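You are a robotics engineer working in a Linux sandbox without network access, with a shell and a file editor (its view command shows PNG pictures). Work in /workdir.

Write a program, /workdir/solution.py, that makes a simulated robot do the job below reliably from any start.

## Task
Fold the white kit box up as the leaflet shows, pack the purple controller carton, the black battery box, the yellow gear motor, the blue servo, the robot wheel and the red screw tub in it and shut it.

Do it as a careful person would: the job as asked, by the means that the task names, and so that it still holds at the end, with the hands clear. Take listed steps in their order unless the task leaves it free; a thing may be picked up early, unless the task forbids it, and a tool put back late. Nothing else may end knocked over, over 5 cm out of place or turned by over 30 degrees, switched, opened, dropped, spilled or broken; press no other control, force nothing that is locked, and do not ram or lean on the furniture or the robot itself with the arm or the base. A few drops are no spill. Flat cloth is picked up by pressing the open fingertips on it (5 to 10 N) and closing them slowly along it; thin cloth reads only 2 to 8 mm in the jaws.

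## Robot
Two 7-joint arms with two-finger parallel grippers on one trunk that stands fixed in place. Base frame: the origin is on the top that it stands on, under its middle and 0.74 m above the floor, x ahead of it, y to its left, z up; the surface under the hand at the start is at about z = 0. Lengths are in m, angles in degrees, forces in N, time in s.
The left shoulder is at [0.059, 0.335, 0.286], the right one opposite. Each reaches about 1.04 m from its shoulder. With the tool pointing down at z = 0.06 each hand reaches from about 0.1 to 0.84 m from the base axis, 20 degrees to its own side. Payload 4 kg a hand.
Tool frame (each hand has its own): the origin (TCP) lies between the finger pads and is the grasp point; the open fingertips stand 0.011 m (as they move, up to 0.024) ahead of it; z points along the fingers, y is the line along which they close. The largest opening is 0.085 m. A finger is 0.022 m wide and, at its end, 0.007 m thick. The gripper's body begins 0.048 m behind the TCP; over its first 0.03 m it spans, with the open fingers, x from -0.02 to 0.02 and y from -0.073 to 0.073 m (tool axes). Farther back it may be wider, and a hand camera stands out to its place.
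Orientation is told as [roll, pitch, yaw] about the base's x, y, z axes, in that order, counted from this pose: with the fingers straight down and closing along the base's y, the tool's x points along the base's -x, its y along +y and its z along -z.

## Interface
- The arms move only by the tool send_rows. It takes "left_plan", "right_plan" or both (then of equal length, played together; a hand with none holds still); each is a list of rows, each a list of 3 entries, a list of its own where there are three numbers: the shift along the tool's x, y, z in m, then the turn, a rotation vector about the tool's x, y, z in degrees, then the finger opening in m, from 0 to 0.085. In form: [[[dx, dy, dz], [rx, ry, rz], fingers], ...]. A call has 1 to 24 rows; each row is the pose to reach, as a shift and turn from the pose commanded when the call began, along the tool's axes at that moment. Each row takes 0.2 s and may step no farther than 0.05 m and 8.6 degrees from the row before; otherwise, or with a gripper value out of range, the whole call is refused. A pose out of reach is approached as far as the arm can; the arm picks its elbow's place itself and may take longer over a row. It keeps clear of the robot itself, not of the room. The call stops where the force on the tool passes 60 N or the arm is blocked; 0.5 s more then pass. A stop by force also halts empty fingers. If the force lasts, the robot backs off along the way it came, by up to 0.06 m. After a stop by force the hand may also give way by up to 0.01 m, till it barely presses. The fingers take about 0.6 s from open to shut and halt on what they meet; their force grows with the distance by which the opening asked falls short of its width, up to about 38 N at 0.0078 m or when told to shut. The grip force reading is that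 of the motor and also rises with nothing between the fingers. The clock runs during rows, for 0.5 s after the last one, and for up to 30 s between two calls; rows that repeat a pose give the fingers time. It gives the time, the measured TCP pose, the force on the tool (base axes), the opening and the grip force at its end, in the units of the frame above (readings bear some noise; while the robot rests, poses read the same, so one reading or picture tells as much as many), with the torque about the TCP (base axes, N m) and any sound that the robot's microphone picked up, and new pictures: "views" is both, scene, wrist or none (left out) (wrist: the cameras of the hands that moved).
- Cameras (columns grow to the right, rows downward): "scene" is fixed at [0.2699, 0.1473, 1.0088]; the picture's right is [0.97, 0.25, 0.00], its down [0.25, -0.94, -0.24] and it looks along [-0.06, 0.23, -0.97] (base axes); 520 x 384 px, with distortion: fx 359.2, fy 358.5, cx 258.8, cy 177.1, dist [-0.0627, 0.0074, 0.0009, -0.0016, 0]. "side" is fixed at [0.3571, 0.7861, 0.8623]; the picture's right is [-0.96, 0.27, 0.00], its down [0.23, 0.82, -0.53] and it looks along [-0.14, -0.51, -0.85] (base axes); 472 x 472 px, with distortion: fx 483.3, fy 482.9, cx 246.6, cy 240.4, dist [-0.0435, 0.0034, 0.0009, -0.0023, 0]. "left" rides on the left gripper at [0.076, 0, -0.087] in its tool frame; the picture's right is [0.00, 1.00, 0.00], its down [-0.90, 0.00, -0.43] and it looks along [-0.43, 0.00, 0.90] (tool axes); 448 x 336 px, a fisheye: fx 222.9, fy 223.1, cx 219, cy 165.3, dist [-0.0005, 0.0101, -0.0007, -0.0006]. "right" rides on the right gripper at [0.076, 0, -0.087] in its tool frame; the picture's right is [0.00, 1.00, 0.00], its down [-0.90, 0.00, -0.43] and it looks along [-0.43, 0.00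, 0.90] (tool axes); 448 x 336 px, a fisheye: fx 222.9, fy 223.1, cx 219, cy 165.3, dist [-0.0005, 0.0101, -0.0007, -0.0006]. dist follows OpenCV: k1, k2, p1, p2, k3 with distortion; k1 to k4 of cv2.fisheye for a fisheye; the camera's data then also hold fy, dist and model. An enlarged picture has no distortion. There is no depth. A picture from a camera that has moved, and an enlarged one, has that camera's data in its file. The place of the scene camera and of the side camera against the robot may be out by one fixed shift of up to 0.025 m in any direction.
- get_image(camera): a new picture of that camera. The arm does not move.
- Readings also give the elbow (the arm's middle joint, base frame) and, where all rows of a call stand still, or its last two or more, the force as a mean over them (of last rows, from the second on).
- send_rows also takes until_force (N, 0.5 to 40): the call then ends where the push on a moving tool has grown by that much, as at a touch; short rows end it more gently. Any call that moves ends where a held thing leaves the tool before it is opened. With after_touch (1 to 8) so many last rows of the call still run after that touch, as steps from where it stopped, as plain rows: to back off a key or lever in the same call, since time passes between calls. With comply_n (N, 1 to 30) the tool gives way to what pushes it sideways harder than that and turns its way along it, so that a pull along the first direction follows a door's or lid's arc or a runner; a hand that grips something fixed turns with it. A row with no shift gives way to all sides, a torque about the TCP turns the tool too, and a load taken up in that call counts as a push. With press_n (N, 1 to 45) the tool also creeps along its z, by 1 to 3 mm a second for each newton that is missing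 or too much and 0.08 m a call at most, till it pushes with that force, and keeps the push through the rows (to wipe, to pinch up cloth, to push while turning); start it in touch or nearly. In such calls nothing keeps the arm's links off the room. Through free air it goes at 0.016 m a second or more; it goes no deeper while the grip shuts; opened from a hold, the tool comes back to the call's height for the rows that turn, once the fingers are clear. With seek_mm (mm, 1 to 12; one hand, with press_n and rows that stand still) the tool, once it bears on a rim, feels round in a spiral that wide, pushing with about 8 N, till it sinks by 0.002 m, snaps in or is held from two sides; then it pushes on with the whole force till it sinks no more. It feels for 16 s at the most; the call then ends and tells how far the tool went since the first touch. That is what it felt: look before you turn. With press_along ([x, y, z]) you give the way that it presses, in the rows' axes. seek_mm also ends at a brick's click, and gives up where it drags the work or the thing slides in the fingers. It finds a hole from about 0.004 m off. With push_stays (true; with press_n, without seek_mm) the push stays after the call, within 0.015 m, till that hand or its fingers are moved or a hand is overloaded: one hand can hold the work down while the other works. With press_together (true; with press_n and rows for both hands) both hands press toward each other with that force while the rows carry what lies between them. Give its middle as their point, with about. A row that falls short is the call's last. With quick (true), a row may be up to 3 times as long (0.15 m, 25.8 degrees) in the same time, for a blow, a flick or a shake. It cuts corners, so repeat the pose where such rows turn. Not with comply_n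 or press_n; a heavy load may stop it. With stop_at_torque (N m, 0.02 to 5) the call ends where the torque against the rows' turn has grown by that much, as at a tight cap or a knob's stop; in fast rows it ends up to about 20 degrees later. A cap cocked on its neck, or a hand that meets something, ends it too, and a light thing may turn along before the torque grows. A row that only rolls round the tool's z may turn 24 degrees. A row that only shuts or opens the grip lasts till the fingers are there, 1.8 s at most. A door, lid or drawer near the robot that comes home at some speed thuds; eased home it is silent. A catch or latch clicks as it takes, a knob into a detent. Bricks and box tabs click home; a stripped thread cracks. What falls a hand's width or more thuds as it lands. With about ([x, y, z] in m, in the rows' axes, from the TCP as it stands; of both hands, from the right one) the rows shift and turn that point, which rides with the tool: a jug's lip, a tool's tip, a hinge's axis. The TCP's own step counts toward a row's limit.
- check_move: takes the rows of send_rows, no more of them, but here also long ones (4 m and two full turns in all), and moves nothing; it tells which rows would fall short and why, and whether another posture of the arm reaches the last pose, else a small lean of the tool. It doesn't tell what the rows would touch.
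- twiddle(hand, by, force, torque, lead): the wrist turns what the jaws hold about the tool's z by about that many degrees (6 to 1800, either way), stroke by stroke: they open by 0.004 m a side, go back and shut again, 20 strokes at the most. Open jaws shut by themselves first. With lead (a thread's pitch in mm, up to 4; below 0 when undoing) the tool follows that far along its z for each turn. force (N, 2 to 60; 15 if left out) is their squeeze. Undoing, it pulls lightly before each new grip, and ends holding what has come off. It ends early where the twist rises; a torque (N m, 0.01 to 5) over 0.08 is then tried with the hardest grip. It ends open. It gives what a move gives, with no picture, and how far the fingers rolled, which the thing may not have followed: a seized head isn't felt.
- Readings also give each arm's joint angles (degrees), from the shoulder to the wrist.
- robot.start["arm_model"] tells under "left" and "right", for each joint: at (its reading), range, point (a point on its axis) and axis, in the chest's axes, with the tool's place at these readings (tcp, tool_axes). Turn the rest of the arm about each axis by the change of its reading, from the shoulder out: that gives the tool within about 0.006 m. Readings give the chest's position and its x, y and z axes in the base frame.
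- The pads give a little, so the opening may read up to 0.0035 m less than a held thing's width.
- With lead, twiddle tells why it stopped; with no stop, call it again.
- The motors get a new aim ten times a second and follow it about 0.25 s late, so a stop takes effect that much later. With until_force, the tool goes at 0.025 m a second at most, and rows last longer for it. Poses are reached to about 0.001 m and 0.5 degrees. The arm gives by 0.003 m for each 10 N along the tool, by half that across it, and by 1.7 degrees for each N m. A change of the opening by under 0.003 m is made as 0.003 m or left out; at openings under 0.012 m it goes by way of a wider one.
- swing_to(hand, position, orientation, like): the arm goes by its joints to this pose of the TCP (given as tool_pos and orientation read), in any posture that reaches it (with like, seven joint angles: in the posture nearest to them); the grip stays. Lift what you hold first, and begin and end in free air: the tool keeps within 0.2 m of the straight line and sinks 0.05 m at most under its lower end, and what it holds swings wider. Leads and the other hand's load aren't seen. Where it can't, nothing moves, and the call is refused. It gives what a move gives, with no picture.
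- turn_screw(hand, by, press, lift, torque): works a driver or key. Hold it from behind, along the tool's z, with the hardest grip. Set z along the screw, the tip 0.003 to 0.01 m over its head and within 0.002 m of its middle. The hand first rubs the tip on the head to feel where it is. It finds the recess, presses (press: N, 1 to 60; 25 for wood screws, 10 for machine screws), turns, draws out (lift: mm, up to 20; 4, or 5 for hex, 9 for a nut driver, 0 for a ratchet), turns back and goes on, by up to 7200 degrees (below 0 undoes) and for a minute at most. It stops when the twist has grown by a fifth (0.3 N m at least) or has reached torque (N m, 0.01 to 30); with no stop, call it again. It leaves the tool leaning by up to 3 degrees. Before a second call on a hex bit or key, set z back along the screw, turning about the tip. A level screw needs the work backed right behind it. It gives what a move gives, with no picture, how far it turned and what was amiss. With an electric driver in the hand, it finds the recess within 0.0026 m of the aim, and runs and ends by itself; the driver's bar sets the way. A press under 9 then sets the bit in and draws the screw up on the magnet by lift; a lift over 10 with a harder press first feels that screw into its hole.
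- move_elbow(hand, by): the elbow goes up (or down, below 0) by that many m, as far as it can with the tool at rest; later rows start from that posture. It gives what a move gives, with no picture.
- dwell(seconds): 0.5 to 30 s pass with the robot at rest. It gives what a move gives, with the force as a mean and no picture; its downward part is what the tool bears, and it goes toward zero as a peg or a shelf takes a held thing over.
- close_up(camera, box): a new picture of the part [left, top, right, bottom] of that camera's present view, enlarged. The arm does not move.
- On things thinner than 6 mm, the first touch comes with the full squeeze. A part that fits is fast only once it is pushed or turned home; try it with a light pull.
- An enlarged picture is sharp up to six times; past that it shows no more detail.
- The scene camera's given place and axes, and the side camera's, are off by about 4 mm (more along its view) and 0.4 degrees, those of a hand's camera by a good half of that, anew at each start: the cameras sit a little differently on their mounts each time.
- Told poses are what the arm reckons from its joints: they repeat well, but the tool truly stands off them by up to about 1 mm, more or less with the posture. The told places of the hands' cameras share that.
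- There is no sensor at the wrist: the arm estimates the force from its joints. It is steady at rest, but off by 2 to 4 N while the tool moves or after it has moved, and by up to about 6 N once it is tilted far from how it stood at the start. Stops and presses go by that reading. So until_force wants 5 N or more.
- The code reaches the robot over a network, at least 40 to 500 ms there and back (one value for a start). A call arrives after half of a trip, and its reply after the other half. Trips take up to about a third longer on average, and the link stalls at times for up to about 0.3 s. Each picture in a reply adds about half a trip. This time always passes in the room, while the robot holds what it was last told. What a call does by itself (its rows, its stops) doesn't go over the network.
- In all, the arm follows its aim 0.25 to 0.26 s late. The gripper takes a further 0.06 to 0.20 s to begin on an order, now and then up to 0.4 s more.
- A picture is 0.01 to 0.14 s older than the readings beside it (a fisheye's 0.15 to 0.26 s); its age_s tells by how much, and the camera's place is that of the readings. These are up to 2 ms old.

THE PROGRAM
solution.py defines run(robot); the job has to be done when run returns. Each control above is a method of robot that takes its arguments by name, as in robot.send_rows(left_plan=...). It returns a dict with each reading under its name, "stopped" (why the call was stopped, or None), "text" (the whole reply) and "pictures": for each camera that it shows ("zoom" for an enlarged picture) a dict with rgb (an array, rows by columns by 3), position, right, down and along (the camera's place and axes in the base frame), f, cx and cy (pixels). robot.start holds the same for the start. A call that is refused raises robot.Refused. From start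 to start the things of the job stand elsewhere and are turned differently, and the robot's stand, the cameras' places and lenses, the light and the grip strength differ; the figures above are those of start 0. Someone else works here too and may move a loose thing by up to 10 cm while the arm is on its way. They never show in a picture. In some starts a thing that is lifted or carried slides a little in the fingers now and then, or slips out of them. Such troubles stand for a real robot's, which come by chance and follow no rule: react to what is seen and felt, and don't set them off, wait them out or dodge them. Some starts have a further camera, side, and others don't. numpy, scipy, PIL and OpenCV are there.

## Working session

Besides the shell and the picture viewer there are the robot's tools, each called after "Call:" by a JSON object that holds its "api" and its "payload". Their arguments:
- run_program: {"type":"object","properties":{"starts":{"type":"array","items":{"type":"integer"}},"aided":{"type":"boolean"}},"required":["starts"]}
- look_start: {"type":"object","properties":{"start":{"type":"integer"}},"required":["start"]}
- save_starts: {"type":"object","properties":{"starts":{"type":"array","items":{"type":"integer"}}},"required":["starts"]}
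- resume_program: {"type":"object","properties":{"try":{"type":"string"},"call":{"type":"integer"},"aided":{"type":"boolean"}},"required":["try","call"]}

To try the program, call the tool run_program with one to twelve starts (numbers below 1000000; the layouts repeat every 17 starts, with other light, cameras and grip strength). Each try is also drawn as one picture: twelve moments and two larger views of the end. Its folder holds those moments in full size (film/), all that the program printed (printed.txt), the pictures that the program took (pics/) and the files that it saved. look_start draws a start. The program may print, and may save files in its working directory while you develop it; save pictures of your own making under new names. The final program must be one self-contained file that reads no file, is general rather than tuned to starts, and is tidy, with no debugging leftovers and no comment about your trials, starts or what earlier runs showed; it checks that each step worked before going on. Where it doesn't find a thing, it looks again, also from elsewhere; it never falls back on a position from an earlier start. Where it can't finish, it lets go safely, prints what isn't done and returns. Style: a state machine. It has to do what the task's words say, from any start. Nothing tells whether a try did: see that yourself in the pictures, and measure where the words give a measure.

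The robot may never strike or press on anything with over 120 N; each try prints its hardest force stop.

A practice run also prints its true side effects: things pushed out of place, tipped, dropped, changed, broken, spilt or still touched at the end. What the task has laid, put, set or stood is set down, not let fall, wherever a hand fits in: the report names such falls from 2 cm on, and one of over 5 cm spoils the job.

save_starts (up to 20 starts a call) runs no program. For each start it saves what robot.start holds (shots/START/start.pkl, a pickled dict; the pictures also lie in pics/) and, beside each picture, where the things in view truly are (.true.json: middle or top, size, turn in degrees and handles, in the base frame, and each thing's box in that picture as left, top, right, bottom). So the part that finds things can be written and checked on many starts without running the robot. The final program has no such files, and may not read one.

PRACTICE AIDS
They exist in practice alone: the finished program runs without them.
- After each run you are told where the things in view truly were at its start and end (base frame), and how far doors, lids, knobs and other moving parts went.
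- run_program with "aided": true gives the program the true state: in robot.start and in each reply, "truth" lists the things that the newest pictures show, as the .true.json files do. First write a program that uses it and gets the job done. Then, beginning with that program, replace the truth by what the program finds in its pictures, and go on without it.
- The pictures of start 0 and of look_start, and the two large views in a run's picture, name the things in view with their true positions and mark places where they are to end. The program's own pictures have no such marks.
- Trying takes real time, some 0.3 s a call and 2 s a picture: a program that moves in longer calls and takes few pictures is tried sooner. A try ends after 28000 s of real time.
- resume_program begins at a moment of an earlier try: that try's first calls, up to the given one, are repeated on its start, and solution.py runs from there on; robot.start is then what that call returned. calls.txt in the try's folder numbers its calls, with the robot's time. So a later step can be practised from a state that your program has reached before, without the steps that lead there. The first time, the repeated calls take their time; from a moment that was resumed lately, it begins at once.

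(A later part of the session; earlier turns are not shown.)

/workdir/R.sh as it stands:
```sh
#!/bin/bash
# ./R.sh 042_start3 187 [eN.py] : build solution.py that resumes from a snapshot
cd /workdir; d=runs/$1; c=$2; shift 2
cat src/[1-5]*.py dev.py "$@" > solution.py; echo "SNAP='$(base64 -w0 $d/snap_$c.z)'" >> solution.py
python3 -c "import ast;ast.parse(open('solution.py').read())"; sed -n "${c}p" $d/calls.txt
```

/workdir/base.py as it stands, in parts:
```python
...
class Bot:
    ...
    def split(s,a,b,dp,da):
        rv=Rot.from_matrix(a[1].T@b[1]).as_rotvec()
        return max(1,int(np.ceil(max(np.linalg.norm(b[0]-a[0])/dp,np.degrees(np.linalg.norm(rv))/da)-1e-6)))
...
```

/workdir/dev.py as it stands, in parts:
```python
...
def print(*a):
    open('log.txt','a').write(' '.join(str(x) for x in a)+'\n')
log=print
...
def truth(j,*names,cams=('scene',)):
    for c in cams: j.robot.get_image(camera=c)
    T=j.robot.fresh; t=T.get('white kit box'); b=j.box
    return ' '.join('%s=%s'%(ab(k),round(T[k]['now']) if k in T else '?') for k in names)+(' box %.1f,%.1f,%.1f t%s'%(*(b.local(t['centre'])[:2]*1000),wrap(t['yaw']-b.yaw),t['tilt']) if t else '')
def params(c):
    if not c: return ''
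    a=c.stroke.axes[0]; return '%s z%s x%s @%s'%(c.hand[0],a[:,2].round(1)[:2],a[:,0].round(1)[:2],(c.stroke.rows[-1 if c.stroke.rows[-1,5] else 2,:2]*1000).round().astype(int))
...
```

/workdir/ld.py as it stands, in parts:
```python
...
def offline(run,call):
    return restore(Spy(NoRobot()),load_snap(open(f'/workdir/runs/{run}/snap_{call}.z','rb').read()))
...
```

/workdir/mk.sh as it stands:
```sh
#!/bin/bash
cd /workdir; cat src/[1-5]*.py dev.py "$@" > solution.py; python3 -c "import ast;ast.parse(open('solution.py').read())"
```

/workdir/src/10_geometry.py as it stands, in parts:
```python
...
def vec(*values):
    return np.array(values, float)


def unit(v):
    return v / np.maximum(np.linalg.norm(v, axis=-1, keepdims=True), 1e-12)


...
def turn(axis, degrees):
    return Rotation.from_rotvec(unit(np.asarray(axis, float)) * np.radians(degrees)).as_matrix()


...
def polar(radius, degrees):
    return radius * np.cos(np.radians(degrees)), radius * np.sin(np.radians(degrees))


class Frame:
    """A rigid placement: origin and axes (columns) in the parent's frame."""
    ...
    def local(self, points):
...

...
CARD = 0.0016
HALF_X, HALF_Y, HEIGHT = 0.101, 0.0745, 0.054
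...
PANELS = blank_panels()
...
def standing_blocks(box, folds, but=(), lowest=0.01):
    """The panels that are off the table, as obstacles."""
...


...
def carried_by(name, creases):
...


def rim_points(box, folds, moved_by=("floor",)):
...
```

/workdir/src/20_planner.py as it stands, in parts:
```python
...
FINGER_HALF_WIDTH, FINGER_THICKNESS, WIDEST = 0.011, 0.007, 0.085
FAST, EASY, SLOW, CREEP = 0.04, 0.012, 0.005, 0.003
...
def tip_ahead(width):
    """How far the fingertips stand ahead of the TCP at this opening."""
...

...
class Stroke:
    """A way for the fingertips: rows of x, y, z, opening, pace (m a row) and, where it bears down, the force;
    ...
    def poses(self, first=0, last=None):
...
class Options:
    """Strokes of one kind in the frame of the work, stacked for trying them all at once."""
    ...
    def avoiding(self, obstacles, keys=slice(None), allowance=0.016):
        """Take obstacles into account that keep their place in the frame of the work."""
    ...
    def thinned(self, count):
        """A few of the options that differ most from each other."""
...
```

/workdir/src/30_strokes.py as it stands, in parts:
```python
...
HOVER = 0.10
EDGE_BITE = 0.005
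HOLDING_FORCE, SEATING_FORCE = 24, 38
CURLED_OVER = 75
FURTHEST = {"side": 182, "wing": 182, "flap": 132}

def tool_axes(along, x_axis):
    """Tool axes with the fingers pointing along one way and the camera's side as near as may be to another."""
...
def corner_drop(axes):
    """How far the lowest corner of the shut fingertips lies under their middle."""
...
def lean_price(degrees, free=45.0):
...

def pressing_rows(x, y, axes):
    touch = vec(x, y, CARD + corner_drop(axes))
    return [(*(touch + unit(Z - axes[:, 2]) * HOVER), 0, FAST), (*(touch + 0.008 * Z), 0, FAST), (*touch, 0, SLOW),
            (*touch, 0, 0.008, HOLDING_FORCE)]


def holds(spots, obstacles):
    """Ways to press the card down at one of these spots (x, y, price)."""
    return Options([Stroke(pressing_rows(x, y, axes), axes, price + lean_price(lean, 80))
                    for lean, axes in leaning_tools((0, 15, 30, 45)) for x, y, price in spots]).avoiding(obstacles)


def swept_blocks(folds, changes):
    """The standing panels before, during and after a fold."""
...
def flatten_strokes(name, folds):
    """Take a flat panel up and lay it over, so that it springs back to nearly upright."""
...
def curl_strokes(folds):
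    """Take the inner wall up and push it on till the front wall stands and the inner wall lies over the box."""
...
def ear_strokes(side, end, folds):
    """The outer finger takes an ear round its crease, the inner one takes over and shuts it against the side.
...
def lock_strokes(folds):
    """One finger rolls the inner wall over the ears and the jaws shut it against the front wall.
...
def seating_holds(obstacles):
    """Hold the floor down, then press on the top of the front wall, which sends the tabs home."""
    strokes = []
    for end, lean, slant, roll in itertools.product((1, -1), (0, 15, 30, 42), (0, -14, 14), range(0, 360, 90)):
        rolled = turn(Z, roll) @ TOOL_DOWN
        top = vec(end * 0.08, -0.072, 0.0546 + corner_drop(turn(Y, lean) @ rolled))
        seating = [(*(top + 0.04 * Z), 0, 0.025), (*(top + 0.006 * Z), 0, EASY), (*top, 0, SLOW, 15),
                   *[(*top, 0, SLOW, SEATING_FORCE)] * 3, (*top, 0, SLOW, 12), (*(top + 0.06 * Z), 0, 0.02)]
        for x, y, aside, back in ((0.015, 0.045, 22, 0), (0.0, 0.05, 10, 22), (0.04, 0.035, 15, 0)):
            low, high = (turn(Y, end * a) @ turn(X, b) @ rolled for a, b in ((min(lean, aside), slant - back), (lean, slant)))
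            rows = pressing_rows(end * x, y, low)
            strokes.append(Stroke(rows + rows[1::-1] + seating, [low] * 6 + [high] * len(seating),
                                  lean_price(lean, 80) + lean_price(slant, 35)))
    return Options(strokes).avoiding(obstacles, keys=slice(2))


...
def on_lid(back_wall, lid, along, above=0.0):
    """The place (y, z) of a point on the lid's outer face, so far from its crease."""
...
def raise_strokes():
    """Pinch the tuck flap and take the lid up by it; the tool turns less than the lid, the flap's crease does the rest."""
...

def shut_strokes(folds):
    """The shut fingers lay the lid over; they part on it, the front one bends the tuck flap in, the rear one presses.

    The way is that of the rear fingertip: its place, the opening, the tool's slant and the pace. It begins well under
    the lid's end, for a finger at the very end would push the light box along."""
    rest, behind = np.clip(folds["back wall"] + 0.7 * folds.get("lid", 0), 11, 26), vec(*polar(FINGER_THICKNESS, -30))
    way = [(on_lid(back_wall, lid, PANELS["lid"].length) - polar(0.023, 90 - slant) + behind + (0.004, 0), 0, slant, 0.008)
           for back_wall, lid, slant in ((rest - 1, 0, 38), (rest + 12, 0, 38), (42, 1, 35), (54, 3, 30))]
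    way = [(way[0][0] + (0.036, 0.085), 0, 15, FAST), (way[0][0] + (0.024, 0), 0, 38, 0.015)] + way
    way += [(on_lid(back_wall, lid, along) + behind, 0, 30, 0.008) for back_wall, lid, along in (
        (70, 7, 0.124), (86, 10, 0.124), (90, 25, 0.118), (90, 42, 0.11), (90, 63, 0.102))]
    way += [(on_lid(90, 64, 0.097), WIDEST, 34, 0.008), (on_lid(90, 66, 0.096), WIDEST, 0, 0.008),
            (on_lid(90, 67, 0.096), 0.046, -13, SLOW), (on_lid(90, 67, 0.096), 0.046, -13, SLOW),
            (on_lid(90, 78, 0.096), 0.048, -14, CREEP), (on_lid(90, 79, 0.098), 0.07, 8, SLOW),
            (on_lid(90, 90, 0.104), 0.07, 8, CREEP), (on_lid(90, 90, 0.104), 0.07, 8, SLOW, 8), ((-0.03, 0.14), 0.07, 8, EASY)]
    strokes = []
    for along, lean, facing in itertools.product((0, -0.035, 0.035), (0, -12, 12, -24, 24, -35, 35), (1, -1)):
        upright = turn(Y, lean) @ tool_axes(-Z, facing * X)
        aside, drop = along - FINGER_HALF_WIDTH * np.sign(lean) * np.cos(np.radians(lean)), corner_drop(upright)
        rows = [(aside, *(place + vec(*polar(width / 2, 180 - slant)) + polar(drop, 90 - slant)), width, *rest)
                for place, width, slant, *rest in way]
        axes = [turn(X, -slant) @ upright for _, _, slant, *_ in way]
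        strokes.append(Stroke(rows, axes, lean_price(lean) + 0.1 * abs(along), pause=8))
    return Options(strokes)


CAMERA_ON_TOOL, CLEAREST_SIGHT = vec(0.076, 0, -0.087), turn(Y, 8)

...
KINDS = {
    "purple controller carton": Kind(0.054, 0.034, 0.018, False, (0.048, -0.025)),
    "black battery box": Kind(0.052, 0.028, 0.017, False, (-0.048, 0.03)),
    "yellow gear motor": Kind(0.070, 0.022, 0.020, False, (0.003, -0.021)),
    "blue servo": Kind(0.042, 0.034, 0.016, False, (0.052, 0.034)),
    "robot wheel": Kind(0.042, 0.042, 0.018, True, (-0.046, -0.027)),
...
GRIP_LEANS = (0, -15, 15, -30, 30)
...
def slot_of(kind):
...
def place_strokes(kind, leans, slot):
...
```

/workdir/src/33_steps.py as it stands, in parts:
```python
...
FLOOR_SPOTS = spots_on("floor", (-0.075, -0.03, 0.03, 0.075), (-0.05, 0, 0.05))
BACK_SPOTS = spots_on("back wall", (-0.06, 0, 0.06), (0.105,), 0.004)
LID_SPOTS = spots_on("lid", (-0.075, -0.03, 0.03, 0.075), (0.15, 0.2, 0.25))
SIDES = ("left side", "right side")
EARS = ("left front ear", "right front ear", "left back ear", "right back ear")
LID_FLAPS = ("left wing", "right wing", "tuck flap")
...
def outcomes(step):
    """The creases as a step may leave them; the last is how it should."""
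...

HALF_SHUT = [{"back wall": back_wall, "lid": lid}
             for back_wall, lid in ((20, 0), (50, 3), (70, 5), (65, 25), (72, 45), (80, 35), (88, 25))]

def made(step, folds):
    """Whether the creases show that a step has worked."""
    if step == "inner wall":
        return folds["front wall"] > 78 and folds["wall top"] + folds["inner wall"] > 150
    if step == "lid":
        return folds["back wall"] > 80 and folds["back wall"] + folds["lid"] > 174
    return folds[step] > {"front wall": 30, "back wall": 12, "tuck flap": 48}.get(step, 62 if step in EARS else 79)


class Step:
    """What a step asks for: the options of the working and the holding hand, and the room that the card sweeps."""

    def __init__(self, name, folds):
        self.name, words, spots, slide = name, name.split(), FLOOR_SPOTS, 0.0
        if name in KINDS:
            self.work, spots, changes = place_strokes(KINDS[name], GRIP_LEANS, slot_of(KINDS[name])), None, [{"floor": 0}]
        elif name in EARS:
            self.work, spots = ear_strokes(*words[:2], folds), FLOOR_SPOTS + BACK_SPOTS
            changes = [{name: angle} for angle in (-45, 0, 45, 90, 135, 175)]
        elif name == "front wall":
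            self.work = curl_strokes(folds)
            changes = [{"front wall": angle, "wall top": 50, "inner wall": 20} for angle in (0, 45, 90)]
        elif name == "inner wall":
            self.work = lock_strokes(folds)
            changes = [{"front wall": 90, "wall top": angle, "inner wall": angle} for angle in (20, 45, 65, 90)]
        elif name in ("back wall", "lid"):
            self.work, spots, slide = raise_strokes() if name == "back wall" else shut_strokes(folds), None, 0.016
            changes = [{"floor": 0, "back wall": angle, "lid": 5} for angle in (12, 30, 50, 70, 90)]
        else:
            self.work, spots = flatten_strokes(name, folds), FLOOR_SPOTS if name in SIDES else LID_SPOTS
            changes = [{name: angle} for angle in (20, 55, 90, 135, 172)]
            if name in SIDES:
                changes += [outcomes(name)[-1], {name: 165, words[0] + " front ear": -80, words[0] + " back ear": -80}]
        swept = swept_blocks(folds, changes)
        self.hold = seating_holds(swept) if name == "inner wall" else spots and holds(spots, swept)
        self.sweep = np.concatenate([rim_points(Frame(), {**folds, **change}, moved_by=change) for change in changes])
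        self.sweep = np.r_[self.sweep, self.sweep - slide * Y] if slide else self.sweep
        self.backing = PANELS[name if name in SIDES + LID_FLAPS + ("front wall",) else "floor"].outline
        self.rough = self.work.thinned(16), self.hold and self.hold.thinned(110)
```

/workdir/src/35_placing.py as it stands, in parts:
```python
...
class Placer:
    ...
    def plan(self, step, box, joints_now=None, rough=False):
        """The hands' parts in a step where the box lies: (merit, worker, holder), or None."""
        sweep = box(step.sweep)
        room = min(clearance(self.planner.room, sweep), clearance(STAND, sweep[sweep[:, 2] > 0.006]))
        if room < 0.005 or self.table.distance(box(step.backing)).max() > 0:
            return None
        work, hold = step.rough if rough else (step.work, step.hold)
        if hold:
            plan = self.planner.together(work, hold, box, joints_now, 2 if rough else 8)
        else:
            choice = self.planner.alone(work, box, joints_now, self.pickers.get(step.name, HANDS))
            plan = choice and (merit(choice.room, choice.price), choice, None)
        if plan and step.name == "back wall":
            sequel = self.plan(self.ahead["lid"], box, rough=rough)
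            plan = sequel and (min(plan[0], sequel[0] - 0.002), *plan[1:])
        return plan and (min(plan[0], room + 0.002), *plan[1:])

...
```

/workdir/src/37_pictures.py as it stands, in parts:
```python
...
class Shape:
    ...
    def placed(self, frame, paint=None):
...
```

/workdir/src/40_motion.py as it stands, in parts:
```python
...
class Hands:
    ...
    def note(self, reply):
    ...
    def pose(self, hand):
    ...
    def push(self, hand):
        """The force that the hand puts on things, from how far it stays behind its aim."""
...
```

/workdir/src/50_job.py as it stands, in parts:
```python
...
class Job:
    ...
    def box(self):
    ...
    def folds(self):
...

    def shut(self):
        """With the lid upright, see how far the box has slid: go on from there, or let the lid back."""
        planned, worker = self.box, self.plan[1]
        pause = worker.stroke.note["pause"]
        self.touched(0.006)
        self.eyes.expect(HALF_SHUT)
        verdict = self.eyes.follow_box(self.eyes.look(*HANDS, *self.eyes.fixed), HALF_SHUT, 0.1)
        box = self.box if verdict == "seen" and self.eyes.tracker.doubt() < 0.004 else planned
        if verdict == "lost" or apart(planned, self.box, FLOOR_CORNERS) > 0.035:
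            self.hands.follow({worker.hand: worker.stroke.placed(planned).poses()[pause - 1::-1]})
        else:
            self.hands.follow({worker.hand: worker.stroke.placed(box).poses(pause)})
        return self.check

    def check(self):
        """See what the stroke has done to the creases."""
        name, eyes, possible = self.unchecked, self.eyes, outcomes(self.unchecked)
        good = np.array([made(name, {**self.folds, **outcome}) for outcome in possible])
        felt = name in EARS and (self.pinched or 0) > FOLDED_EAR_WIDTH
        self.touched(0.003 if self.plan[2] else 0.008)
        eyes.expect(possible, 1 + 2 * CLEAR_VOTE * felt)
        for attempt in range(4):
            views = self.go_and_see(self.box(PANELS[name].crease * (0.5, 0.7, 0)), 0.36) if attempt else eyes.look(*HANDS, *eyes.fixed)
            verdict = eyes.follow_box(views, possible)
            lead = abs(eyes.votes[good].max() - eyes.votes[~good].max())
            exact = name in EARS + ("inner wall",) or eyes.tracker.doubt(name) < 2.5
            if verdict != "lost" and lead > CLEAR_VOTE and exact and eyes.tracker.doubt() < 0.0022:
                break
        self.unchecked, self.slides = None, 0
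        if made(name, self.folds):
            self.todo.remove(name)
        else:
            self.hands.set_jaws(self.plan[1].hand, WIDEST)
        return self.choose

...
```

```bash
cd /workdir && rm -rf src_bak5 && cp -r src src_bak5 && python3 - <<'E'
import re
p='src/30_strokes.py'; s=open(p).read()
s=s.replace('''def pressing_rows(x, y, axes):
    touch = vec(x, y, CARD + corner_drop(axes))
    return [(*(touch + unit(Z - axes[:, 2]) * HOVER), 0, FAST), (*(touch + 0.008 * Z), 0, FAST), (*touch, 0, SLOW),
            (*touch, 0, 0.008, HOLDING_FORCE)]
''','''def pressing_rows(touch, axes, force):
    return [(*(touch + unit(Z - axes[:, 2]) * HOVER), 0, FAST), (*(touch + 0.008 * Z), 0, FAST), (*touch, 0, SLOW),
            (*touch, 0, 0.008, force)]


def flat_press(x, y, axes):
    return pressing_rows(vec(x, y, CARD + corner_drop(axes)), axes, HOLDING_FORCE)


def wall_press(x, axes):
    """The middle of the fingers' ends bears on the top of the front wall."""
    slopes = np.abs(axes[:2, 2] / axes[2, 2])
    return pressing_rows(vec(x, -0.0725, HEIGHT + slopes @ (0.007, 0.003)), axes, STEADYING_FORCE)
''')
s=s.replace("Stroke(pressing_rows(x, y, axes), axes, price + lean_price(lean, 80))","Stroke(flat_press(x, y, axes), axes, price + lean_price(lean, 80))")
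s=s.replace("rows = pressing_rows(end * x, y, low)","rows = flat_press(end * x, y, low)")
s=s.replace("HOLDING_FORCE, SEATING_FORCE = 24, 38","STEADYING_FORCE, HOLDING_FORCE, SEATING_FORCE = 15, 24, 38")
a=s.index("def shut_strokes(folds):"); b=s.index("CAMERA_ON_TOOL, CLEAREST")
s=s[:a]+'''def wall_holds(folds):
    """Ways to keep the packed box from sliding and tipping while its lid comes up."""
    lid = standing_blocks(Frame(), {**folds, "back wall": 90, "lid": 10},
                          but=[name for name in PANELS if not carried_by(name, ["lid"])])
    return Options([Stroke(wall_press(x, axes), axes, lean_price(lean, 60) + 0.03 * abs(x))
                    for lean, axes in leaning_tools((0, 20, 38)) for x in (0, -0.06, 0.06)]).avoiding(lid)


def shut_strokes(folds):
    """The shut fingers lay the lid over from behind. Then they part: the front one presses the lid down and the rear
    one props the back wall, which would fall back as the tuck flap is pushed in.

    The way is that of the front fingertip: its place, the opening, the tool's slant and the pace."""
    back_wall, lid, behind = folds["back wall"], folds.get("lid", 0), vec(*polar(FINGER_THICKNESS, -30))
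    if back_wall + lid < 50:
        rest, grasp = np.clip(back_wall + 0.7 * lid, 11, 26), behind + (0.004, 0)
        way = [(on_lid(*angles, PANELS["lid"].length) - polar(0.023, 90 - slant) + grasp, 0, slant, 0.008)
               for *angles, slant in ((rest - 1, 0, 38), (rest + 12, 0, 38), (42, 1, 35), (54, 3, 30))]
        way += [(on_lid(*place) + behind, 0, slant, 0.008)
                for *place, slant in ((70, 7, 0.124, 30), (86, 10, 0.12, 30), (90, 20, 0.095, 35), (90, 33, 0.065, 36))]
        way = [(way[0][0] + (0.036, 0.085), 0, 15, FAST), (way[0][0] + (0.024, 0), 0, 38, 0.015)] + way
    else:
        near = on_lid(back_wall, lid, 0.068, 0.015) + behind
        way = [(near + (0.06, 0.06), 0, 45, FAST), (near, 0, 45, 0.015)]
    way.append((on_lid(90, 43, LID_PRESS) + behind, 0, 36, 0.008))
    turns = [len(way)]
    way += [(on_lid(90, 55, LID_PRESS) + behind, 0, 30, SLOW), (on_lid(90, 62, LID_PRESS), 0.02, 23, SLOW),
            (on_lid(90, 62, LID_PRESS), 0.083, 23, 0.008)]
    for lid, *pace in ((64, SLOW), (64, SLOW), (77, 0.0015), (90, CREEP), (90, SLOW, 9), (90, SLOW, 9)):
        span = PROP - on_lid(90, lid, LID_PRESS)
        way.append((PROP - span, np.linalg.norm(span), np.degrees(np.arctan2(-span[1], span[0])), *pace))
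    turns.append(len(way) - 4)
    way += [(way[-1][0] + (0.004, 0.02), 0.08, 13, SLOW), ((0.07, 0.16), 0.08, 20, 0.015), ((0.14, 0.22), 0.08, 20, 0.025)]
    strokes = []
    for lean, facing in itertools.product((0, -12, 12, -24, 24, -35, 35), (1, -1)):
        upright = turn(Y, lean) @ tool_axes(-Z, facing * X)
        aside, drop = -FINGER_HALF_WIDTH * np.sign(lean) * np.cos(np.radians(lean)), corner_drop(upright)
        rows = [(aside, *(place + vec(*polar(width / 2, -slant)) + polar(drop, 90 - slant)), width, *pace)
                for place, width, slant, *pace in way]
        axes = [turn(X, -slant) @ upright for _, _, slant, *_ in way]
        strokes.append(Stroke(rows, axes, lean_price(lean, 55), pause=turns[0], propped=turns[1]))
    return Options(strokes)


def tuck_strokes():
    """Steady the box while the lid is laid over; then the fingers' narrow side pushes the tuck flap's edge in and
    guides it down behind the front wall. The way is that of the fingertips' rear edge: y, z and the pace."""
    way = [(-0.125, 0.098, 0.015), (-0.104, 0.09, EASY), (-0.088, 0.074, CREEP), (-0.076, 0.064, CREEP),
           (-0.058, 0.063, CREEP), (-0.0605, 0.063, CREEP), (-0.085, 0.066, SLOW), (-0.125, 0.15, 0.02)]
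    strokes = []
    for slant, lean, facing in itertools.product((10, 19), (0, -12, 12, -24, 24, -35, 35), (1, -1)):
        upright = turn(Y, lean) @ tool_axes(-Z, facing * Y)
        holding, pushing = turn(X, 33) @ upright, turn(X, slant) @ upright
        middle = vec(0, *polar(-FINGER_HALF_WIDTH, slant)) + Z * (corner_drop(upright) + 0.0002 * (slant - 10))
        press = wall_press(0, holding)
        rows = press + [press[1][:4] + (SLOW,)] + [(*(middle + (0, y, z)), 0, pace) for y, z, pace in way]
        strokes.append(Stroke(rows, [holding] * 5 + [pushing] * len(way), lean_price(lean, 55) + lean_price(slant, 40)))
    return Options(strokes)


'''+s[b:]
s=s.replace('FURTHEST = {','LID_PRESS, PROP = 0.062, vec(0.0752, 0.039)\nFURTHEST = {')
open(p,'w').write(s)

p='src/33_steps.py'; s=open(p).read()
a=s.index("HALF_SHUT = "); b=s.index("def made(")
s=s[:a]+s[b:]
a=s.index("class Step:")
s=s[:a]+'''class Step:
    """What a step asks for: the options of the working and the holding hand, and the room that the card sweeps."""

    def __init__(self, name, folds):
        self.name, words = name, name.split()
        if name in KINDS:
            changes = [{"floor": 0}]
            self.work, self.hold = place_strokes(KINDS[name], GRIP_LEANS, slot_of(KINDS[name])), None
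        elif name in EARS:
            changes = [{name: angle} for angle in (-45, 0, 45, 90, 135, 175)]
            self.work = ear_strokes(*words[:2], folds)
            self.hold = holds(FLOOR_SPOTS + BACK_SPOTS, swept_blocks(folds, changes))
        elif name == "front wall":
            changes = [{"front wall": angle, "wall top": 50, "inner wall": 20} for angle in (0, 45, 90)]
            self.work, self.hold = curl_strokes(folds), holds(FLOOR_SPOTS, swept_blocks(folds, changes))
        elif name == "inner wall":
            changes = [{"front wall": 90, "wall top": angle, "inner wall": angle} for angle in (20, 45, 65, 90)]
            self.work, self.hold = lock_strokes(folds), seating_holds(swept_blocks(folds, changes))
        elif name == "back wall":
            changes = [{"floor": 0, "back wall": angle, "lid": 5} for angle in (0, 30, 50, 70, 90)]
            self.work, self.hold = raise_strokes(), wall_holds(folds)
        elif name == "lid":
            changes = [{"floor": 0, "back wall": angle, "lid": 5} for angle in (12, 30, 50, 70, 90)]
            self.work, self.hold = shut_strokes(folds), tuck_strokes()
        else:
            changes = [{name: angle} for angle in (20, 55, 90, 135, 172)]
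            if name in SIDES:
                changes += [outcomes(name)[-1], {name: 165, words[0] + " front ear": -80, words[0] + " back ear": -80}]
            self.work = flatten_strokes(name, folds)
            self.hold = holds(FLOOR_SPOTS if name in SIDES else LID_SPOTS, swept_blocks(folds, changes))
        self.sweep = np.concatenate([rim_points(Frame(), {**folds, **change}, moved_by=change) for change in changes])
        self.backing = PANELS[name if name in SIDES + LID_FLAPS + ("front wall",) else "floor"].outline
        self.rough = self.work.thinned(16), self.hold and self.hold.thinned(110)


'''
open(p,'w').write(s)

p='src/35_placing.py'; s=open(p).read()
s=s.replace('''        if plan and step.name == "back wall":
            sequel = self.plan(self.ahead["lid"], box, rough=rough)
            plan = sequel and (min(plan[0], sequel[0] - 0.002), *plan[1:])
''','')
open(p,'w').write(s)

p='src/50_job.py'; s=open(p).read()
a=s.index("    def shut(self):"); b=s.index("    def check(self):")
s=s[:a]+'''    def shut(self):
        """The front hand lets go of the wall and tucks the flap in, while the rear hand brings the lid down."""
        _, rear, front = self.plan
        pause, propped = rear.stroke.note["pause"], rear.stroke.note["propped"]
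        lid, tuck = (choice.stroke.placed(self.box).poses() for choice in (rear, front))
        for ways in ({front.hand: tuck[4:6]}, {rear.hand: lid[pause:propped]}, {front.hand: tuck[6:-3]},
                     {rear.hand: [lid[propped]], front.hand: [tuck[-3]]}, {front.hand: tuck[-2:]},
                     {rear.hand: lid[propped + 1:]}):
            self.hands.follow(ways)
        return self.check

'''+s[b:]
open(p,'w').write(s)
E
cat > e27.py <<'E'
def dev_hook(j):
    f=j.hands.follow; names=['back wall','lid','tuck flap']
    def follow(ways,**k):
        if not j.unchecked in TRACE: return f(ways,**k)
        for i,ps in enumerate(zip(*ways.values())):
            f({h:[p] for h,p in zip(ways,ps)},**k); h=list(ways)[0]; q=j.hands.pose(h); tip=j.box.local(q.position+tip_ahead(q.width)*q.axes[:,2])
            log('  %s %2d tip %s w%.1f F%s'%(h[0],i,(tip*1000).round().astype(int),q.width*1000,(j.hands.push(h)@j.box.axes).round().astype(int)),truth(j,*names,cams=('scene',j.plan[1].hand)))
        return True
    j.hands.follow=follow
    c=j.check
    def check():
        n=j.unchecked; r=c()
        if n=='lid' or n in j.todo: raise Enough
        return r
    j.check=check
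TRACE=['lid']
E
cat > t7.py <<'E'
import sys,ld,numpy as np
for a in sys.argv[1:]:
    r,c=a.split(':'); j=ld.offline(r,int(c)); S=sys.modules[type(j).__module__] if type(j).__module__ in sys.modules else ld
    print(a,j.box.origin.round(3),round(j.box.yaw))
    for n in ('back wall','lid'):
        p=j.placer.plan(j.placer.ahead[n],j.box); print('  ',n,p and (round(p[0]*1000),ld.params(p[1]),ld.params(p[2])))
E
cat ld.py; ./mk.sh; python3 t7.py 049_start19:451 049_start20:363 049_start18:395 049_start23:375 049_start24:385
```

```text
import glob,sys,time
for f in sorted(glob.glob('/workdir/src/[12345]*.py'))+['/workdir/devroom.py']: exec(compile(open(f).read(),f,'exec'))
_print=print; exec(open('/workdir/dev.py').read()); print=log=_print
import lib,pickle
class NoRobot:
    start={}; Refused=KeyError
def offline(run,call):
    return restore(Spy(NoRobot()),load_snap(open(f'/workdir/runs/{run}/snap_{call}.z','rb').read()))
def plot(j,boxes=(),title='',arms=True,things=None,table=None):
    g=MAP_GRID+Z*0.003; im=np.full(g.shape,255,np.uint8); im[(table or j.eyes.table).distance(g)<0]=(170,210,170)
    for n,o in list((things or j.planner.things).items())+[('s',s) for s in STAND]: im[o.distance(g)<0]={'heaps':(0,0,255),'tray':(90,90,90),'s':(0,0,0)}.get(n,(200,150,100))
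    px=lambda p:np.int32((np.asarray(p)[...,:2]-MAP_TICKS[0])/MAP_STEP+.5)
    for k,(b,f) in enumerate(boxes or [(j.box,j.folds)]):
        fr=panel_frames(b,f)
        for n,p in PANELS.items(): cv2.polylines(im,[px(fr[n](p.outline))],True,[(120,0,120),(0,120,200),(0,140,0),(200,0,0)][k%4],1)
    if arms:
        for h in HANDS:
            s=j.hands.spheres(h)[0]; pts=px(np.array([j.planner.arms[h].shoulder,s[len(HAND_RADII)+5],s[16],s[0]])); cv2.polylines(im,[pts],False,(0,0,160),2)
    im=im[::-1][70:430,90:450].copy(); cv2.putText(im,title,(3,14),0,0.5,(0,0,0),1); return im
049_start19:451 [0.283 0.268 0.   ] -25
   back wall (24, 'l z[-0.3 -0. ] x[ 1. -0.] @[  0 270]', 'r z[0.4 0.4] x[-0.6 -0.6] @[  0 -72]')
   lid (26, 'l z[ 0.  -0.3] x[1. 0.] @[  0 253]', 'r z[0.2 0.5] x[ 0.  -0.8] @[  0 -72]')
049_start20:363 [0.278 0.372 0.   ] -9
   back wall (19, 'l z[-0.5 -0. ] x[ 0.9 -0. ] @[  0 270]', 'r z[0.  0.3] x[-1.  0.] @[  0 -72]')
   lid (27, 'l z[ 0.  -0.3] x[1. 0.] @[  0 253]', 'r z[-0.4  0.5] x[ 0.  -0.8] @[  0 -72]')
049_start18:395 [0.467 0.377 0.   ] 71
   back wall (18, 'l z[-0.3 -0. ] x[ 1. -0.] @[  0 270]', 'r z[ 0.3 -0. ] x[-0.9  0. ] @[-60 -72]')
   lid None
049_start23:375 [0.4   0.321 0.   ] 56
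   back wall (26, 'l z[-0.3 -0. ] x[ 1. -0.] @[ 35 270]', 'r z[0.2 0.2] x[-0.7  0.7] @[  0 -72]')
   lid None
049_start24:385 [0.282 0.287 0.   ] -1
   back wall (24, 'l z[-0.3 -0. ] x[ 1. -0.] @[ 35 270]', 'r z[0.2 0.2] x[-0.7  0.7] @[  0 -72]')
   lid (25, 'l z[-0.2 -0.3] x[ 1.  -0.1] @[-11 254]', 'r z[0.  0.5] x[ 0.  -0.8] @[  0 -72]')
```

```bash
cd /workdir && ./R.sh 049_start19 451 e27.py
```

```text
451 963.8 s get_image
```

Call:
{"api": "resume_program", "payload": {"try": "049_start19", "call": 451, "aided": true}}

```text
start 19: the program ran to its end; ended at 1115 s after 127 calls; force stops 0; side effects: none; picture: runs/052_start19/film.png
truly, at the start (base frame, m): white kit box middle [0.327, 0.381, 0.001], turned 117.0 degrees; purple controller carton middle [0.62, 0.603, 0.013], turned -132.0 degrees; white kit box inside top [0.326, 0.381, 0.002], turned 117.0 degrees; black battery box middle [0.561, 0.539, 0.013], turned -135.0 degrees; yellow gear motor middle [0.564, 0.655, 0.014], turned -131.0 degrees; blue servo middle [0.506, 0.589, 0.012], turned -134.0 degrees; robot wheel middle [0.509, 0.706, 0.013], turned -130.0 degrees; red screw tub middle [0.449, 0.642, 0.014], turned -133.0 degrees; box leaflet middle [0.534, 0.149, 0.133], turned -132.0 degrees; white kit box left back ear middle [0.297, 0.222, 0.001], turned to 0.0 degrees (shut 90.0, open 0.0); white kit box left lid wing middle [0.202, 0.183, 0.001], turned to 0.0 degrees (shut 90.0, open 0.0); white kit box left side middle [0.386, 0.268, 0.001], turned to 0.0 degrees (shut 90.0, open 0.0); white kit box right front ear middle [0.359, 0.541, 0.001], turned to -0.0 degrees (shut 90.0, open 0.0); white kit box right side middle [0.269, 0.494, 0.001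], turned to 0.0 degrees (shut 90.0, open 0.0); white kit box right back ear middle [0.18, 0.448, 0.001], turned to 0.0 degrees (shut 90.0, open 0.0); white kit box left front ear middle [0.476, 0.315, 0.001], turned to -0.0 degrees (shut 90.0, open 0.0)
truly, at the end (base frame, m): white kit box middle [0.276, 0.253, 0.001], turned -26.0 degrees; purple controller carton middle [0.308, 0.208, 0.011], turned -116.0 degrees; white kit box inside top [0.277, 0.255, 0.002], turned -26.0 degrees; black battery box middle [0.247, 0.303, 0.011], turned -116.0 degrees; yellow gear motor middle [0.266, 0.227, 0.012], turned -116.0 degrees; blue servo middle [0.334, 0.262, 0.01], turned 65.0 degrees; robot wheel middle [0.223, 0.252, 0.011], turned -43.0 degrees; red screw tub middle [0.296, 0.285, 0.012], turned 114.0 degrees; white kit box lid flap middle [0.26, 0.219, 0.151], turned to 58.1 degrees (shut 90.0, open 0.0); white kit box wall top middle [0.245, 0.188, 0.054], turned to 92.6 degrees (shut 90.0, open 0.0); white kit box front wall middle [0.244, 0.186, 0.028], turned to 89.5 degrees (shut 90.0, open 0.0); white kit box inner wall middle [0.246, 0.191, 0.028], turned to 86.6 degrees (shut 90.0, open 0.0); white kit box lid middle [0.291, 0.283, 0.105], turned to 52.2 degrees (shut 90.0, open 0.0); white kit box left lid wing middle [0.197, 0.31, 0.093], turned to 92.7 degrees (shut 90.0, open 0.0); white kit box right lid wing middle [0.37, 0.226, 0.093], turned to 92.9 degrees (shut 90.0, open 0.0); white kit box left side middle [0.185, 0.298, 0.028], turned to 89.4 degrees (shut 90.0, open 0.0)
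truly, parts that move: white kit box left back ear turns from 90 (shut) to 0 (open) degrees: 0 at the start, 0 to 95 on the way, 89.2 at the end; white kit box left lid wing turns from 90 (shut) to 0 (open) degrees: 0 at the start, 0 to 92.8 on the way, 92.7 at the end; white kit box left side turns from 90 (shut) to 0 (open) degrees: 0 at the start, 0 to 89.5 on the way, 89.4 at the end; white kit box right front ear turns from 90 (shut) to 0 (open) degrees: -0 at the start, -0 to 89.7 on the way, 89.7 at the end; white kit box right side turns from 90 (shut) to 0 (open) degrees: 0 at the start, 0 to 90 on the way, 89.8 at the end; white kit box right back ear turns from 90 (shut) to 0 (open) degrees: 0 at the start, 0 to 93.6 on the way, 89.4 at the end; white kit box left front ear turns from 90 (shut) to 0 (open) degrees: -0 at the start, -0 to 90.3 on the way, 89.6 at the end; white kit box wall top turns from 90 (shut) to 0 (open) degrees: 93 at the start, 92.6 to 93 on the way, 92.6 at the end
```

```bash
cd /workdir && cut -c1-170 runs/052_start19/log.txt
```

```text
FOLD back wall t=963 call=451 m20 l z[-0.3 -0. ] x[ 1. -0.] @[  0 270] | r z[0.4 0.4] x[-0.6 -0.6] @[  0 -72]
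     lerisc seen box 283,267,-25 d0.7 err 0.3,0.9,-0.2 wt=74/93 iw=95/86
     le seen box 283,267,-25 d1.0 err 0.0,0.6,-0.2 wt=74/93 iw=95/86
CHECK back wall t=1001 call=464 
     lerisc seen box 286,272,-24 d0.8 err 1.6,1.0,1.0 wt=69/93 iw=95/86
   -> OK wt=69/93 iw=95/86 bw=28/? pinch 0.06 moved 5,-1  votes [-4928 -1905 -9077     0]
FOLD lid t=1001 call=467 m22 l z[ 0.  -0.3] x[1. 0.] @[  0 248] | r z[0.2 0.5] x[ 0.  -0.8] @[  0 -72]
     lerisc seen box 286,271,-25 d0.7 err 1.4,0.3,0.9 wt=69/93 iw=95/86
     le seen box 286,271,-25 d1.1 err 1.2,0.5,0.7 wt=67/93 iw=95/86
  l  0 tip [  0 283 146] w0.0 F[-1  0  0] bw=? ld=0 tf=62 box -1.2,-0.5,-0.7 t0
  l  1 tip [  0 272  61] w0.0 F[-1 -1  1] bw=? ld=0 tf=62 box -1.2,-0.5,-0.7 t0
  l  2 tip [  0 248  62] w0.0 F[ 0  0 -1] bw=? ld=0 tf=62 box -1.2,-0.5,-0.7 t0
  l  3 tip [  0 224  99] w0.0 F[-1  1  0] bw=? ld=0 tf=62 box -1.2,-0.5,-0.7 t0
  l  4 tip [  0 216 111] w0.0 F[ 0 -1  0] bw=? ld=1 tf=62 box -1.2,-0.5,-0.7 t0
  l  5 tip [  0 182 139] w0.0 F[0 0 0] bw=? ld=3 tf=62 box -1.2,-0.5,-0.7 t0
  l  6 tip [  0 127 168] w0.0 F[-1  0 -1] bw=? ld=6 tf=62 box -1.2,-0.5,-0.7 t0
  l  7 tip [ -1  72 170] w0.0 F[2 1 0] bw=? ld=8 tf=62 box -1.2,-0.5,-0.7 t0
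  l  8 tip [ -1  49 140] w0.0 F[1 0 0] bw=90 ld=18 tf=62 box -1.2,-0.5,-0.7 t0
  l  9 tip [  0  46 106] w0.0 F[0 0 0] bw=91 ld=30 tf=62 box -1.2,-0.5,-0.7 t0
  l 10 tip [-1 39 97] w0.0 F[ 2 -1 -2] bw=90 ld=40 tf=62 box -1.2,-0.5,-0.7 t0
SHUT lid t=1046 call=508 
  r  0 tip [  0 -72  66] w0.0 F[ 0  0 -1] bw=91 ld=40 tf=62 box -1.2,-0.5,-0.7 t0
  r  1 tip [   0 -136   97] w0.0 F[0 1 0] bw=90 ld=40 tf=62 box -1.2,-0.5,-0.7 t0
  l  0 tip [-1 30 87] w0.0 F[ 1 -1  0] bw=90 ld=52 tf=62 box -1.6,-1.8,-0.7 t0
  l  1 tip [-1 29 81] w20.3 F[ 2 -1 -2] bw=90 ld=55 tf=62 box -1.9,-13.0,-0.7 t0
  l  2 tip [ 0 58 68] w83.2 F[ 1 -1  0] bw=90 ld=51 tf=62 box -1.1,-19.3,-0.7 t0
  l  3 tip [ 0 47 61] w71.2 F[ 0 -1 -1] bw=90 ld=51 tf=62 box -0.7,-20.2,-0.7 t0
  l  4 tip [ 0 47 61] w71.2 F[ 0 -1 -1] bw=90 ld=51 tf=62 box -0.7,-20.2,-0.7 t0
  r  0 tip [   1 -115   89] w0.0 F[-1  0  0] bw=90 ld=51 tf=62 box -0.7,-20.2,-0.7 t0
  r  1 tip [  1 -98  74] w0.0 F[-1  0  0] bw=90 ld=51 tf=62 box -0.7,-20.2,-0.7 t0
  r  2 tip [  1 -87  63] w0.0 F[-1  0  0] bw=91 ld=49 tf=84 box -0.7,-20.2,-0.7 t0
  r  3 tip [  1 -69  62] w0.0 F[-1  0  0] bw=91 ld=46 tf=109 box -1.6,-20.6,-0.7 t0
  l  0 tip [-1 46 58] w70.4 F[  3  -3 -10] bw=90 ld=63 tf=130 box -1.6,-20.6,-0.7 t0
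  r  0 tip [  1 -96  66] w0.0 F[-1  1  0] bw=90 ld=68 tf=103 box -1.2,-21.5,-0.7 t0
  r  1 tip [   1 -136  150] w0.0 F[-2  0  0] bw=90 ld=68 tf=73 box -1.2,-21.5,-0.7 t0
  l  0 tip [ 0 44 50] w66.9 F[ 2 -1 -7] bw=91 ld=85 tf=? box -1.2,-21.5,-0.7 t0
  l  1 tip [ 0 44 47] w65.3 F[  1   0 -10] bw=90 ld=87 tf=? box -1.2,-21.5,-0.7 t0
  l  2 tip [ 0 44 47] w65.3 F[  1   0 -10] bw=90 ld=87 tf=? box -1.2,-21.5,-0.7 t0
  l  3 tip [-1 55 67] w80.3 F[ 1  0 -2] bw=86 ld=69 tf=58 box -1.2,-21.5,-0.7 t0
  l  4 tip [ -1 108 146] w80.3 F[ 1 -1  0] bw=82 ld=52 tf=58 box -1.2,-21.5,-0.7 t0
  l  5 tip [  0 178 207] w80.3 F[ 0 -1 -1] bw=? ld=52 tf=58 box -1.2,-21.5,-0.7 t0
CHECK lid t=1103 call=568 
     lerisc lost box 286,271,-25 d5.3 err 1.2,21.5,0.7 wt=67/93 iw=95/87 ld=91/52 tf=88/58
  l  0 tip [-50 124 250] w80.3 F[-1  1  0] bw=? ld=52 tf=58 box -1.2,-21.5,-0.7 t0
     lesc seen box 277,259,-26 d1.6 err -1.4,6.2,-0.0 wt=67/93 iw=95/87
   -> FAILED bw=85/? ld=49/? tf=54/? pinch 0.0 moved 0,0  votes [-22938 -20417  -9999  -2170      0  -1521  -2000]
ENOUGH
```

```bash
cd /workdir && python3 - <<'E'
p='src/30_strokes.py'; s=open(p).read()
a=s.index("    way.append((on_lid(90, 43, LID_PRESS)"); b=s.index("    way += [(way[-1][0] + (0.004, 0.02)")
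s=s[:a]+'''    way += [(on_lid(90, 42, LID_PRESS, 0.0015), width, 36, 0.008) for width in (0, 0.083, 0.083)]
    turns = [len(way)]
    way.append((on_lid(90, 54, LID_PRESS), 0.083, 36, 0.002))
    for lid, *pace in ((65, 0.002), (65, SLOW), (82, 0.0015), (90, CREEP), (90, SLOW, 9), (90, SLOW, 9)):
        span = PROP - on_lid(90, lid, LID_PRESS)
        way.append((PROP - span, np.linalg.norm(span), np.degrees(np.arctan2(-span[1], span[0])), *pace))
    turns.append(len(way) - 4)
'''+s[b:]
s=s.replace("(90, 33, 0.065, 36))]","(90, 33, 0.07, 36))]")
s=s.replace("(-0.0605, 0.063, CREEP), (-0.085, 0.066, SLOW), (-0.125, 0.15, 0.02)]","(-0.0605, 0.063, CREEP), (-0.08, 0.066, CREEP), (-0.125, 0.15, 0.02)]")
open(p,'w').write(s)
E
ls runs/052_start19/ | grep snap; ./R.sh 052_start19 467 e27.py
```

```text
snap_451.z
snap_467.z
467 1003.0 s get_image
```

Call:
{"api": "resume_program", "payload": {"try": "052_start19", "call": 467, "aided": true}}

```text
start 19: the program ran to its end; ended at 1110 s after 104 calls; force stops 0; side effects: none; picture: runs/053_start19/film.png
truly, at the start (base frame, m): white kit box middle [0.327, 0.381, 0.001], turned 117.0 degrees; purple controller carton middle [0.62, 0.603, 0.013], turned -132.0 degrees; white kit box inside top [0.326, 0.381, 0.002], turned 117.0 degrees; black battery box middle [0.561, 0.539, 0.013], turned -135.0 degrees; yellow gear motor middle [0.564, 0.655, 0.014], turned -131.0 degrees; blue servo middle [0.506, 0.589, 0.012], turned -134.0 degrees; robot wheel middle [0.509, 0.706, 0.013], turned -130.0 degrees; red screw tub middle [0.449, 0.642, 0.014], turned -133.0 degrees; box leaflet middle [0.534, 0.149, 0.133], turned -132.0 degrees; white kit box left back ear middle [0.297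, 0.222, 0.001], turned to 0.0 degrees (shut 90.0, open 0.0); white kit box left lid wing middle [0.202, 0.183, 0.001], turned to 0.0 degrees (shut 90.0, open 0.0); white kit box left side middle [0.386, 0.268, 0.001], turned to 0.0 degrees (shut 90.0, open 0.0); white kit box right front ear middle [0.359, 0.541, 0.001], turned to -0.0 degrees (shut 90.0, open 0.0); white kit box right side middle [0.269, 0.494, 0.001], turned to 0.0 degrees (shut 90.0, open 0.0); white kit box right back ear middle [0.18, 0.448, 0.001], turned to 0.0 degrees (shut 90.0, open 0.0); white kit box left front ear middle [0.476, 0.315, 0.001], turned to -0.0 degrees (shut 90.0, open 0.0)
truly, at the end (base frame, m): white kit box middle [0.285, 0.269, 0.001], turned -26.0 degrees; purple controller carton middle [0.316, 0.224, 0.011], turned -116.0 degrees; white kit box inside top [0.285, 0.27, 0.002], turned -26.0 degrees; black battery box middle [0.255, 0.319, 0.011], turned -115.0 degrees; yellow gear motor middle [0.275, 0.242, 0.012], turned -116.0 degrees; blue servo middle [0.342, 0.278, 0.01], turned 65.0 degrees; robot wheel middle [0.231, 0.267, 0.011], turned -43.0 degrees; red screw tub middle [0.303, 0.301, 0.012], turned 114.0 degrees; white kit box wall top middle [0.253, 0.204, 0.054], turned to 92.6 degrees (shut 90.0, open 0.0); white kit box front wall middle [0.252, 0.202, 0.028], turned to 89.5 degrees (shut 90.0, open 0.0); white kit box inner wall middle [0.254, 0.206, 0.028], turned to 86.6 degrees (shut 90.0, open 0.0); white kit box lid flap middle [0.256, 0.21, 0.027], turned to 86.1 degrees (shut 90.0, open 0.0); white kit box lid middle [0.287, 0.274, 0.052], turned to 93.8 degrees (shut 90.0, open 0.0); white kit box back wall middle [0.317, 0.337, 0.028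], turned to 87.9 degrees (shut 90.0, open 0.0); white kit box left lid wing middle [0.199, 0.313, 0.031], turned to 92.7 degrees (shut 90.0, open 0.0); white kit box left side middle [0.193, 0.313, 0.028], turned to 89.5 degrees (shut 90.0, open 0.0)
truly, parts that move: white kit box left back ear turns from 90 (shut) to 0 (open) degrees: 0 at the start, 0 to 95 on the way, 90.8 at the end; white kit box left lid wing turns from 90 (shut) to 0 (open) degrees: 0 at the start, 0 to 92.8 on the way, 92.7 at the end; white kit box left side turns from 90 (shut) to 0 (open) degrees: 0 at the start, 0 to 89.5 on the way, 89.5 at the end; white kit box right front ear turns from 90 (shut) to 0 (open) degrees: -0 at the start, -0 to 89.6 on the way, 89.6 at the end; white kit box right side turns from 90 (shut) to 0 (open) degrees: 0 at the start, 0 to 90 on the way, 89.9 at the end; white kit box right back ear turns from 90 (shut) to 0 (open) degrees: 0 at the start, 0 to 93.5 on the way, 90.9 at the end; white kit box left front ear turns from 90 (shut) to 0 (open) degrees: -0 at the start, -0 to -0 on the way, -0 at the end; white kit box wall top turns from 90 (shut) to 0 (open) degrees: 93 at the start, 92.6 to 93 on the way, 92.6 at the end
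```

```bash
cd /workdir && cut -c1-170 runs/053_start19/log.txt | tail -n +12
```

```text
  l  8 tip [  0  49 141] w0.0 F[-1  0 -2] bw=90 ld=18 tf=62 box -1.1,-0.3,-0.6 t0
  l  9 tip [  0  43 110] w0.0 F[-1  1 -1] bw=90 ld=30 tf=62 box -1.1,-0.3,-0.6 t0
  l 10 tip [  0  35 102] w0.0 F[-1  0 -1] bw=91 ld=40 tf=62 box -1.1,-0.3,-0.6 t0
  l 11 tip [ 0 68 78] w83.2 F[ 1 -1 -1] bw=90 ld=40 tf=62 box -1.1,-0.3,-0.6 t0
  l 12 tip [ 0 68 78] w83.2 F[ 1  0 -1] bw=90 ld=40 tf=62 box -1.1,-0.3,-0.6 t0
SHUT lid t=1054 call=514 
  r  0 tip [  0 -72  66] w0.0 F[-1 -1  0] bw=90 ld=40 tf=62 box -1.1,-0.3,-0.6 t0
  r  1 tip [   0 -136   98] w0.0 F[ 0  2 -1] bw=90 ld=40 tf=62 box -1.1,-0.3,-0.6 t0
  l  0 tip [ 0 59 67] w83.2 F[-1 -1 -1] bw=90 ld=52 tf=62 box -0.7,-1.2,-0.6 t0
  l  1 tip [ 0 48 60] w70.7 F[ 0 -1 -1] bw=90 ld=62 tf=62 box 0.2,-3.0,-0.6 t0
  l  2 tip [ 0 48 60] w70.7 F[ 0 -1 -1] bw=90 ld=62 tf=62 box 0.2,-3.0,-0.6 t0
  r  0 tip [   0 -115   89] w0.0 F[0 1 1] bw=90 ld=62 tf=62 box 0.2,-3.0,-0.6 t0
  r  1 tip [  0 -98  74] w0.0 F[-1  1 -1] bw=90 ld=62 tf=62 box 0.2,-3.0,-0.6 t0
  r  2 tip [  0 -87  64] w0.0 F[0 1 0] bw=90 ld=62 tf=82 box 0.2,-3.0,-0.6 t0
  r  3 tip [  0 -68  62] w0.0 F[-1  0  1] bw=90 ld=61 tf=110 box 0.2,-3.0,-0.6 t0
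  l  0 tip [ 0 45 54] w68.8 F[ 1 -2 -7] bw=88 ld=80 tf=120 box 0.2,-3.0,-0.6 t0
  r  0 tip [  0 -90  65] w0.0 F[0 0 0] bw=90 ld=80 tf=97 box 0.2,-3.0,-0.6 t0
  r  1 tip [   0 -137  150] w0.0 F[ 0  4 -1] bw=90 ld=80 tf=97 box 0.2,-3.0,-0.6 t0
  l  0 tip [ 0 44 47] w64.8 F[-1  0 -1] bw=88 ld=91 tf=? box 0.2,-3.0,-0.6 t0
  l  1 tip [-1 44 44] w65.3 F[ 0 -1 -1] bw=88 ld=94 tf=? box 0.2,-3.0,-0.6 t0
  l  2 tip [-1 44 45] w65.3 F[ 0 -1 -1] bw=88 ld=94 tf=? box 0.2,-3.0,-0.6 t0
  l  3 tip [ 0 55 66] w81.3 F[-1  0  1] bw=88 ld=94 tf=? box 0.2,-3.0,-0.6 t0
  l  4 tip [  0 108 148] w81.3 F[ 0  0 -2] bw=88 ld=94 tf=86 box 0.2,-3.0,-0.6 t0
  l  5 tip [  0 179 208] w81.3 F[ 1 -1 -2] bw=88 ld=94 tf=86 box 0.2,-3.0,-0.6 t0
CHECK lid t=1107 call=568 
     lerisc seen box 284,271,-25 d1.1 err -1.2,2.0,0.4 wt=63/93 iw=94/87 ld=88/94
   -> OK wt=63/93 iw=94/87 bw=89/88 ld=88/94 tf=88/86 pinch 0.0832 moved 0,0  votes [-27969 -14567  -8629 -10006  -4730  -1628      0]
ENOUGH
```

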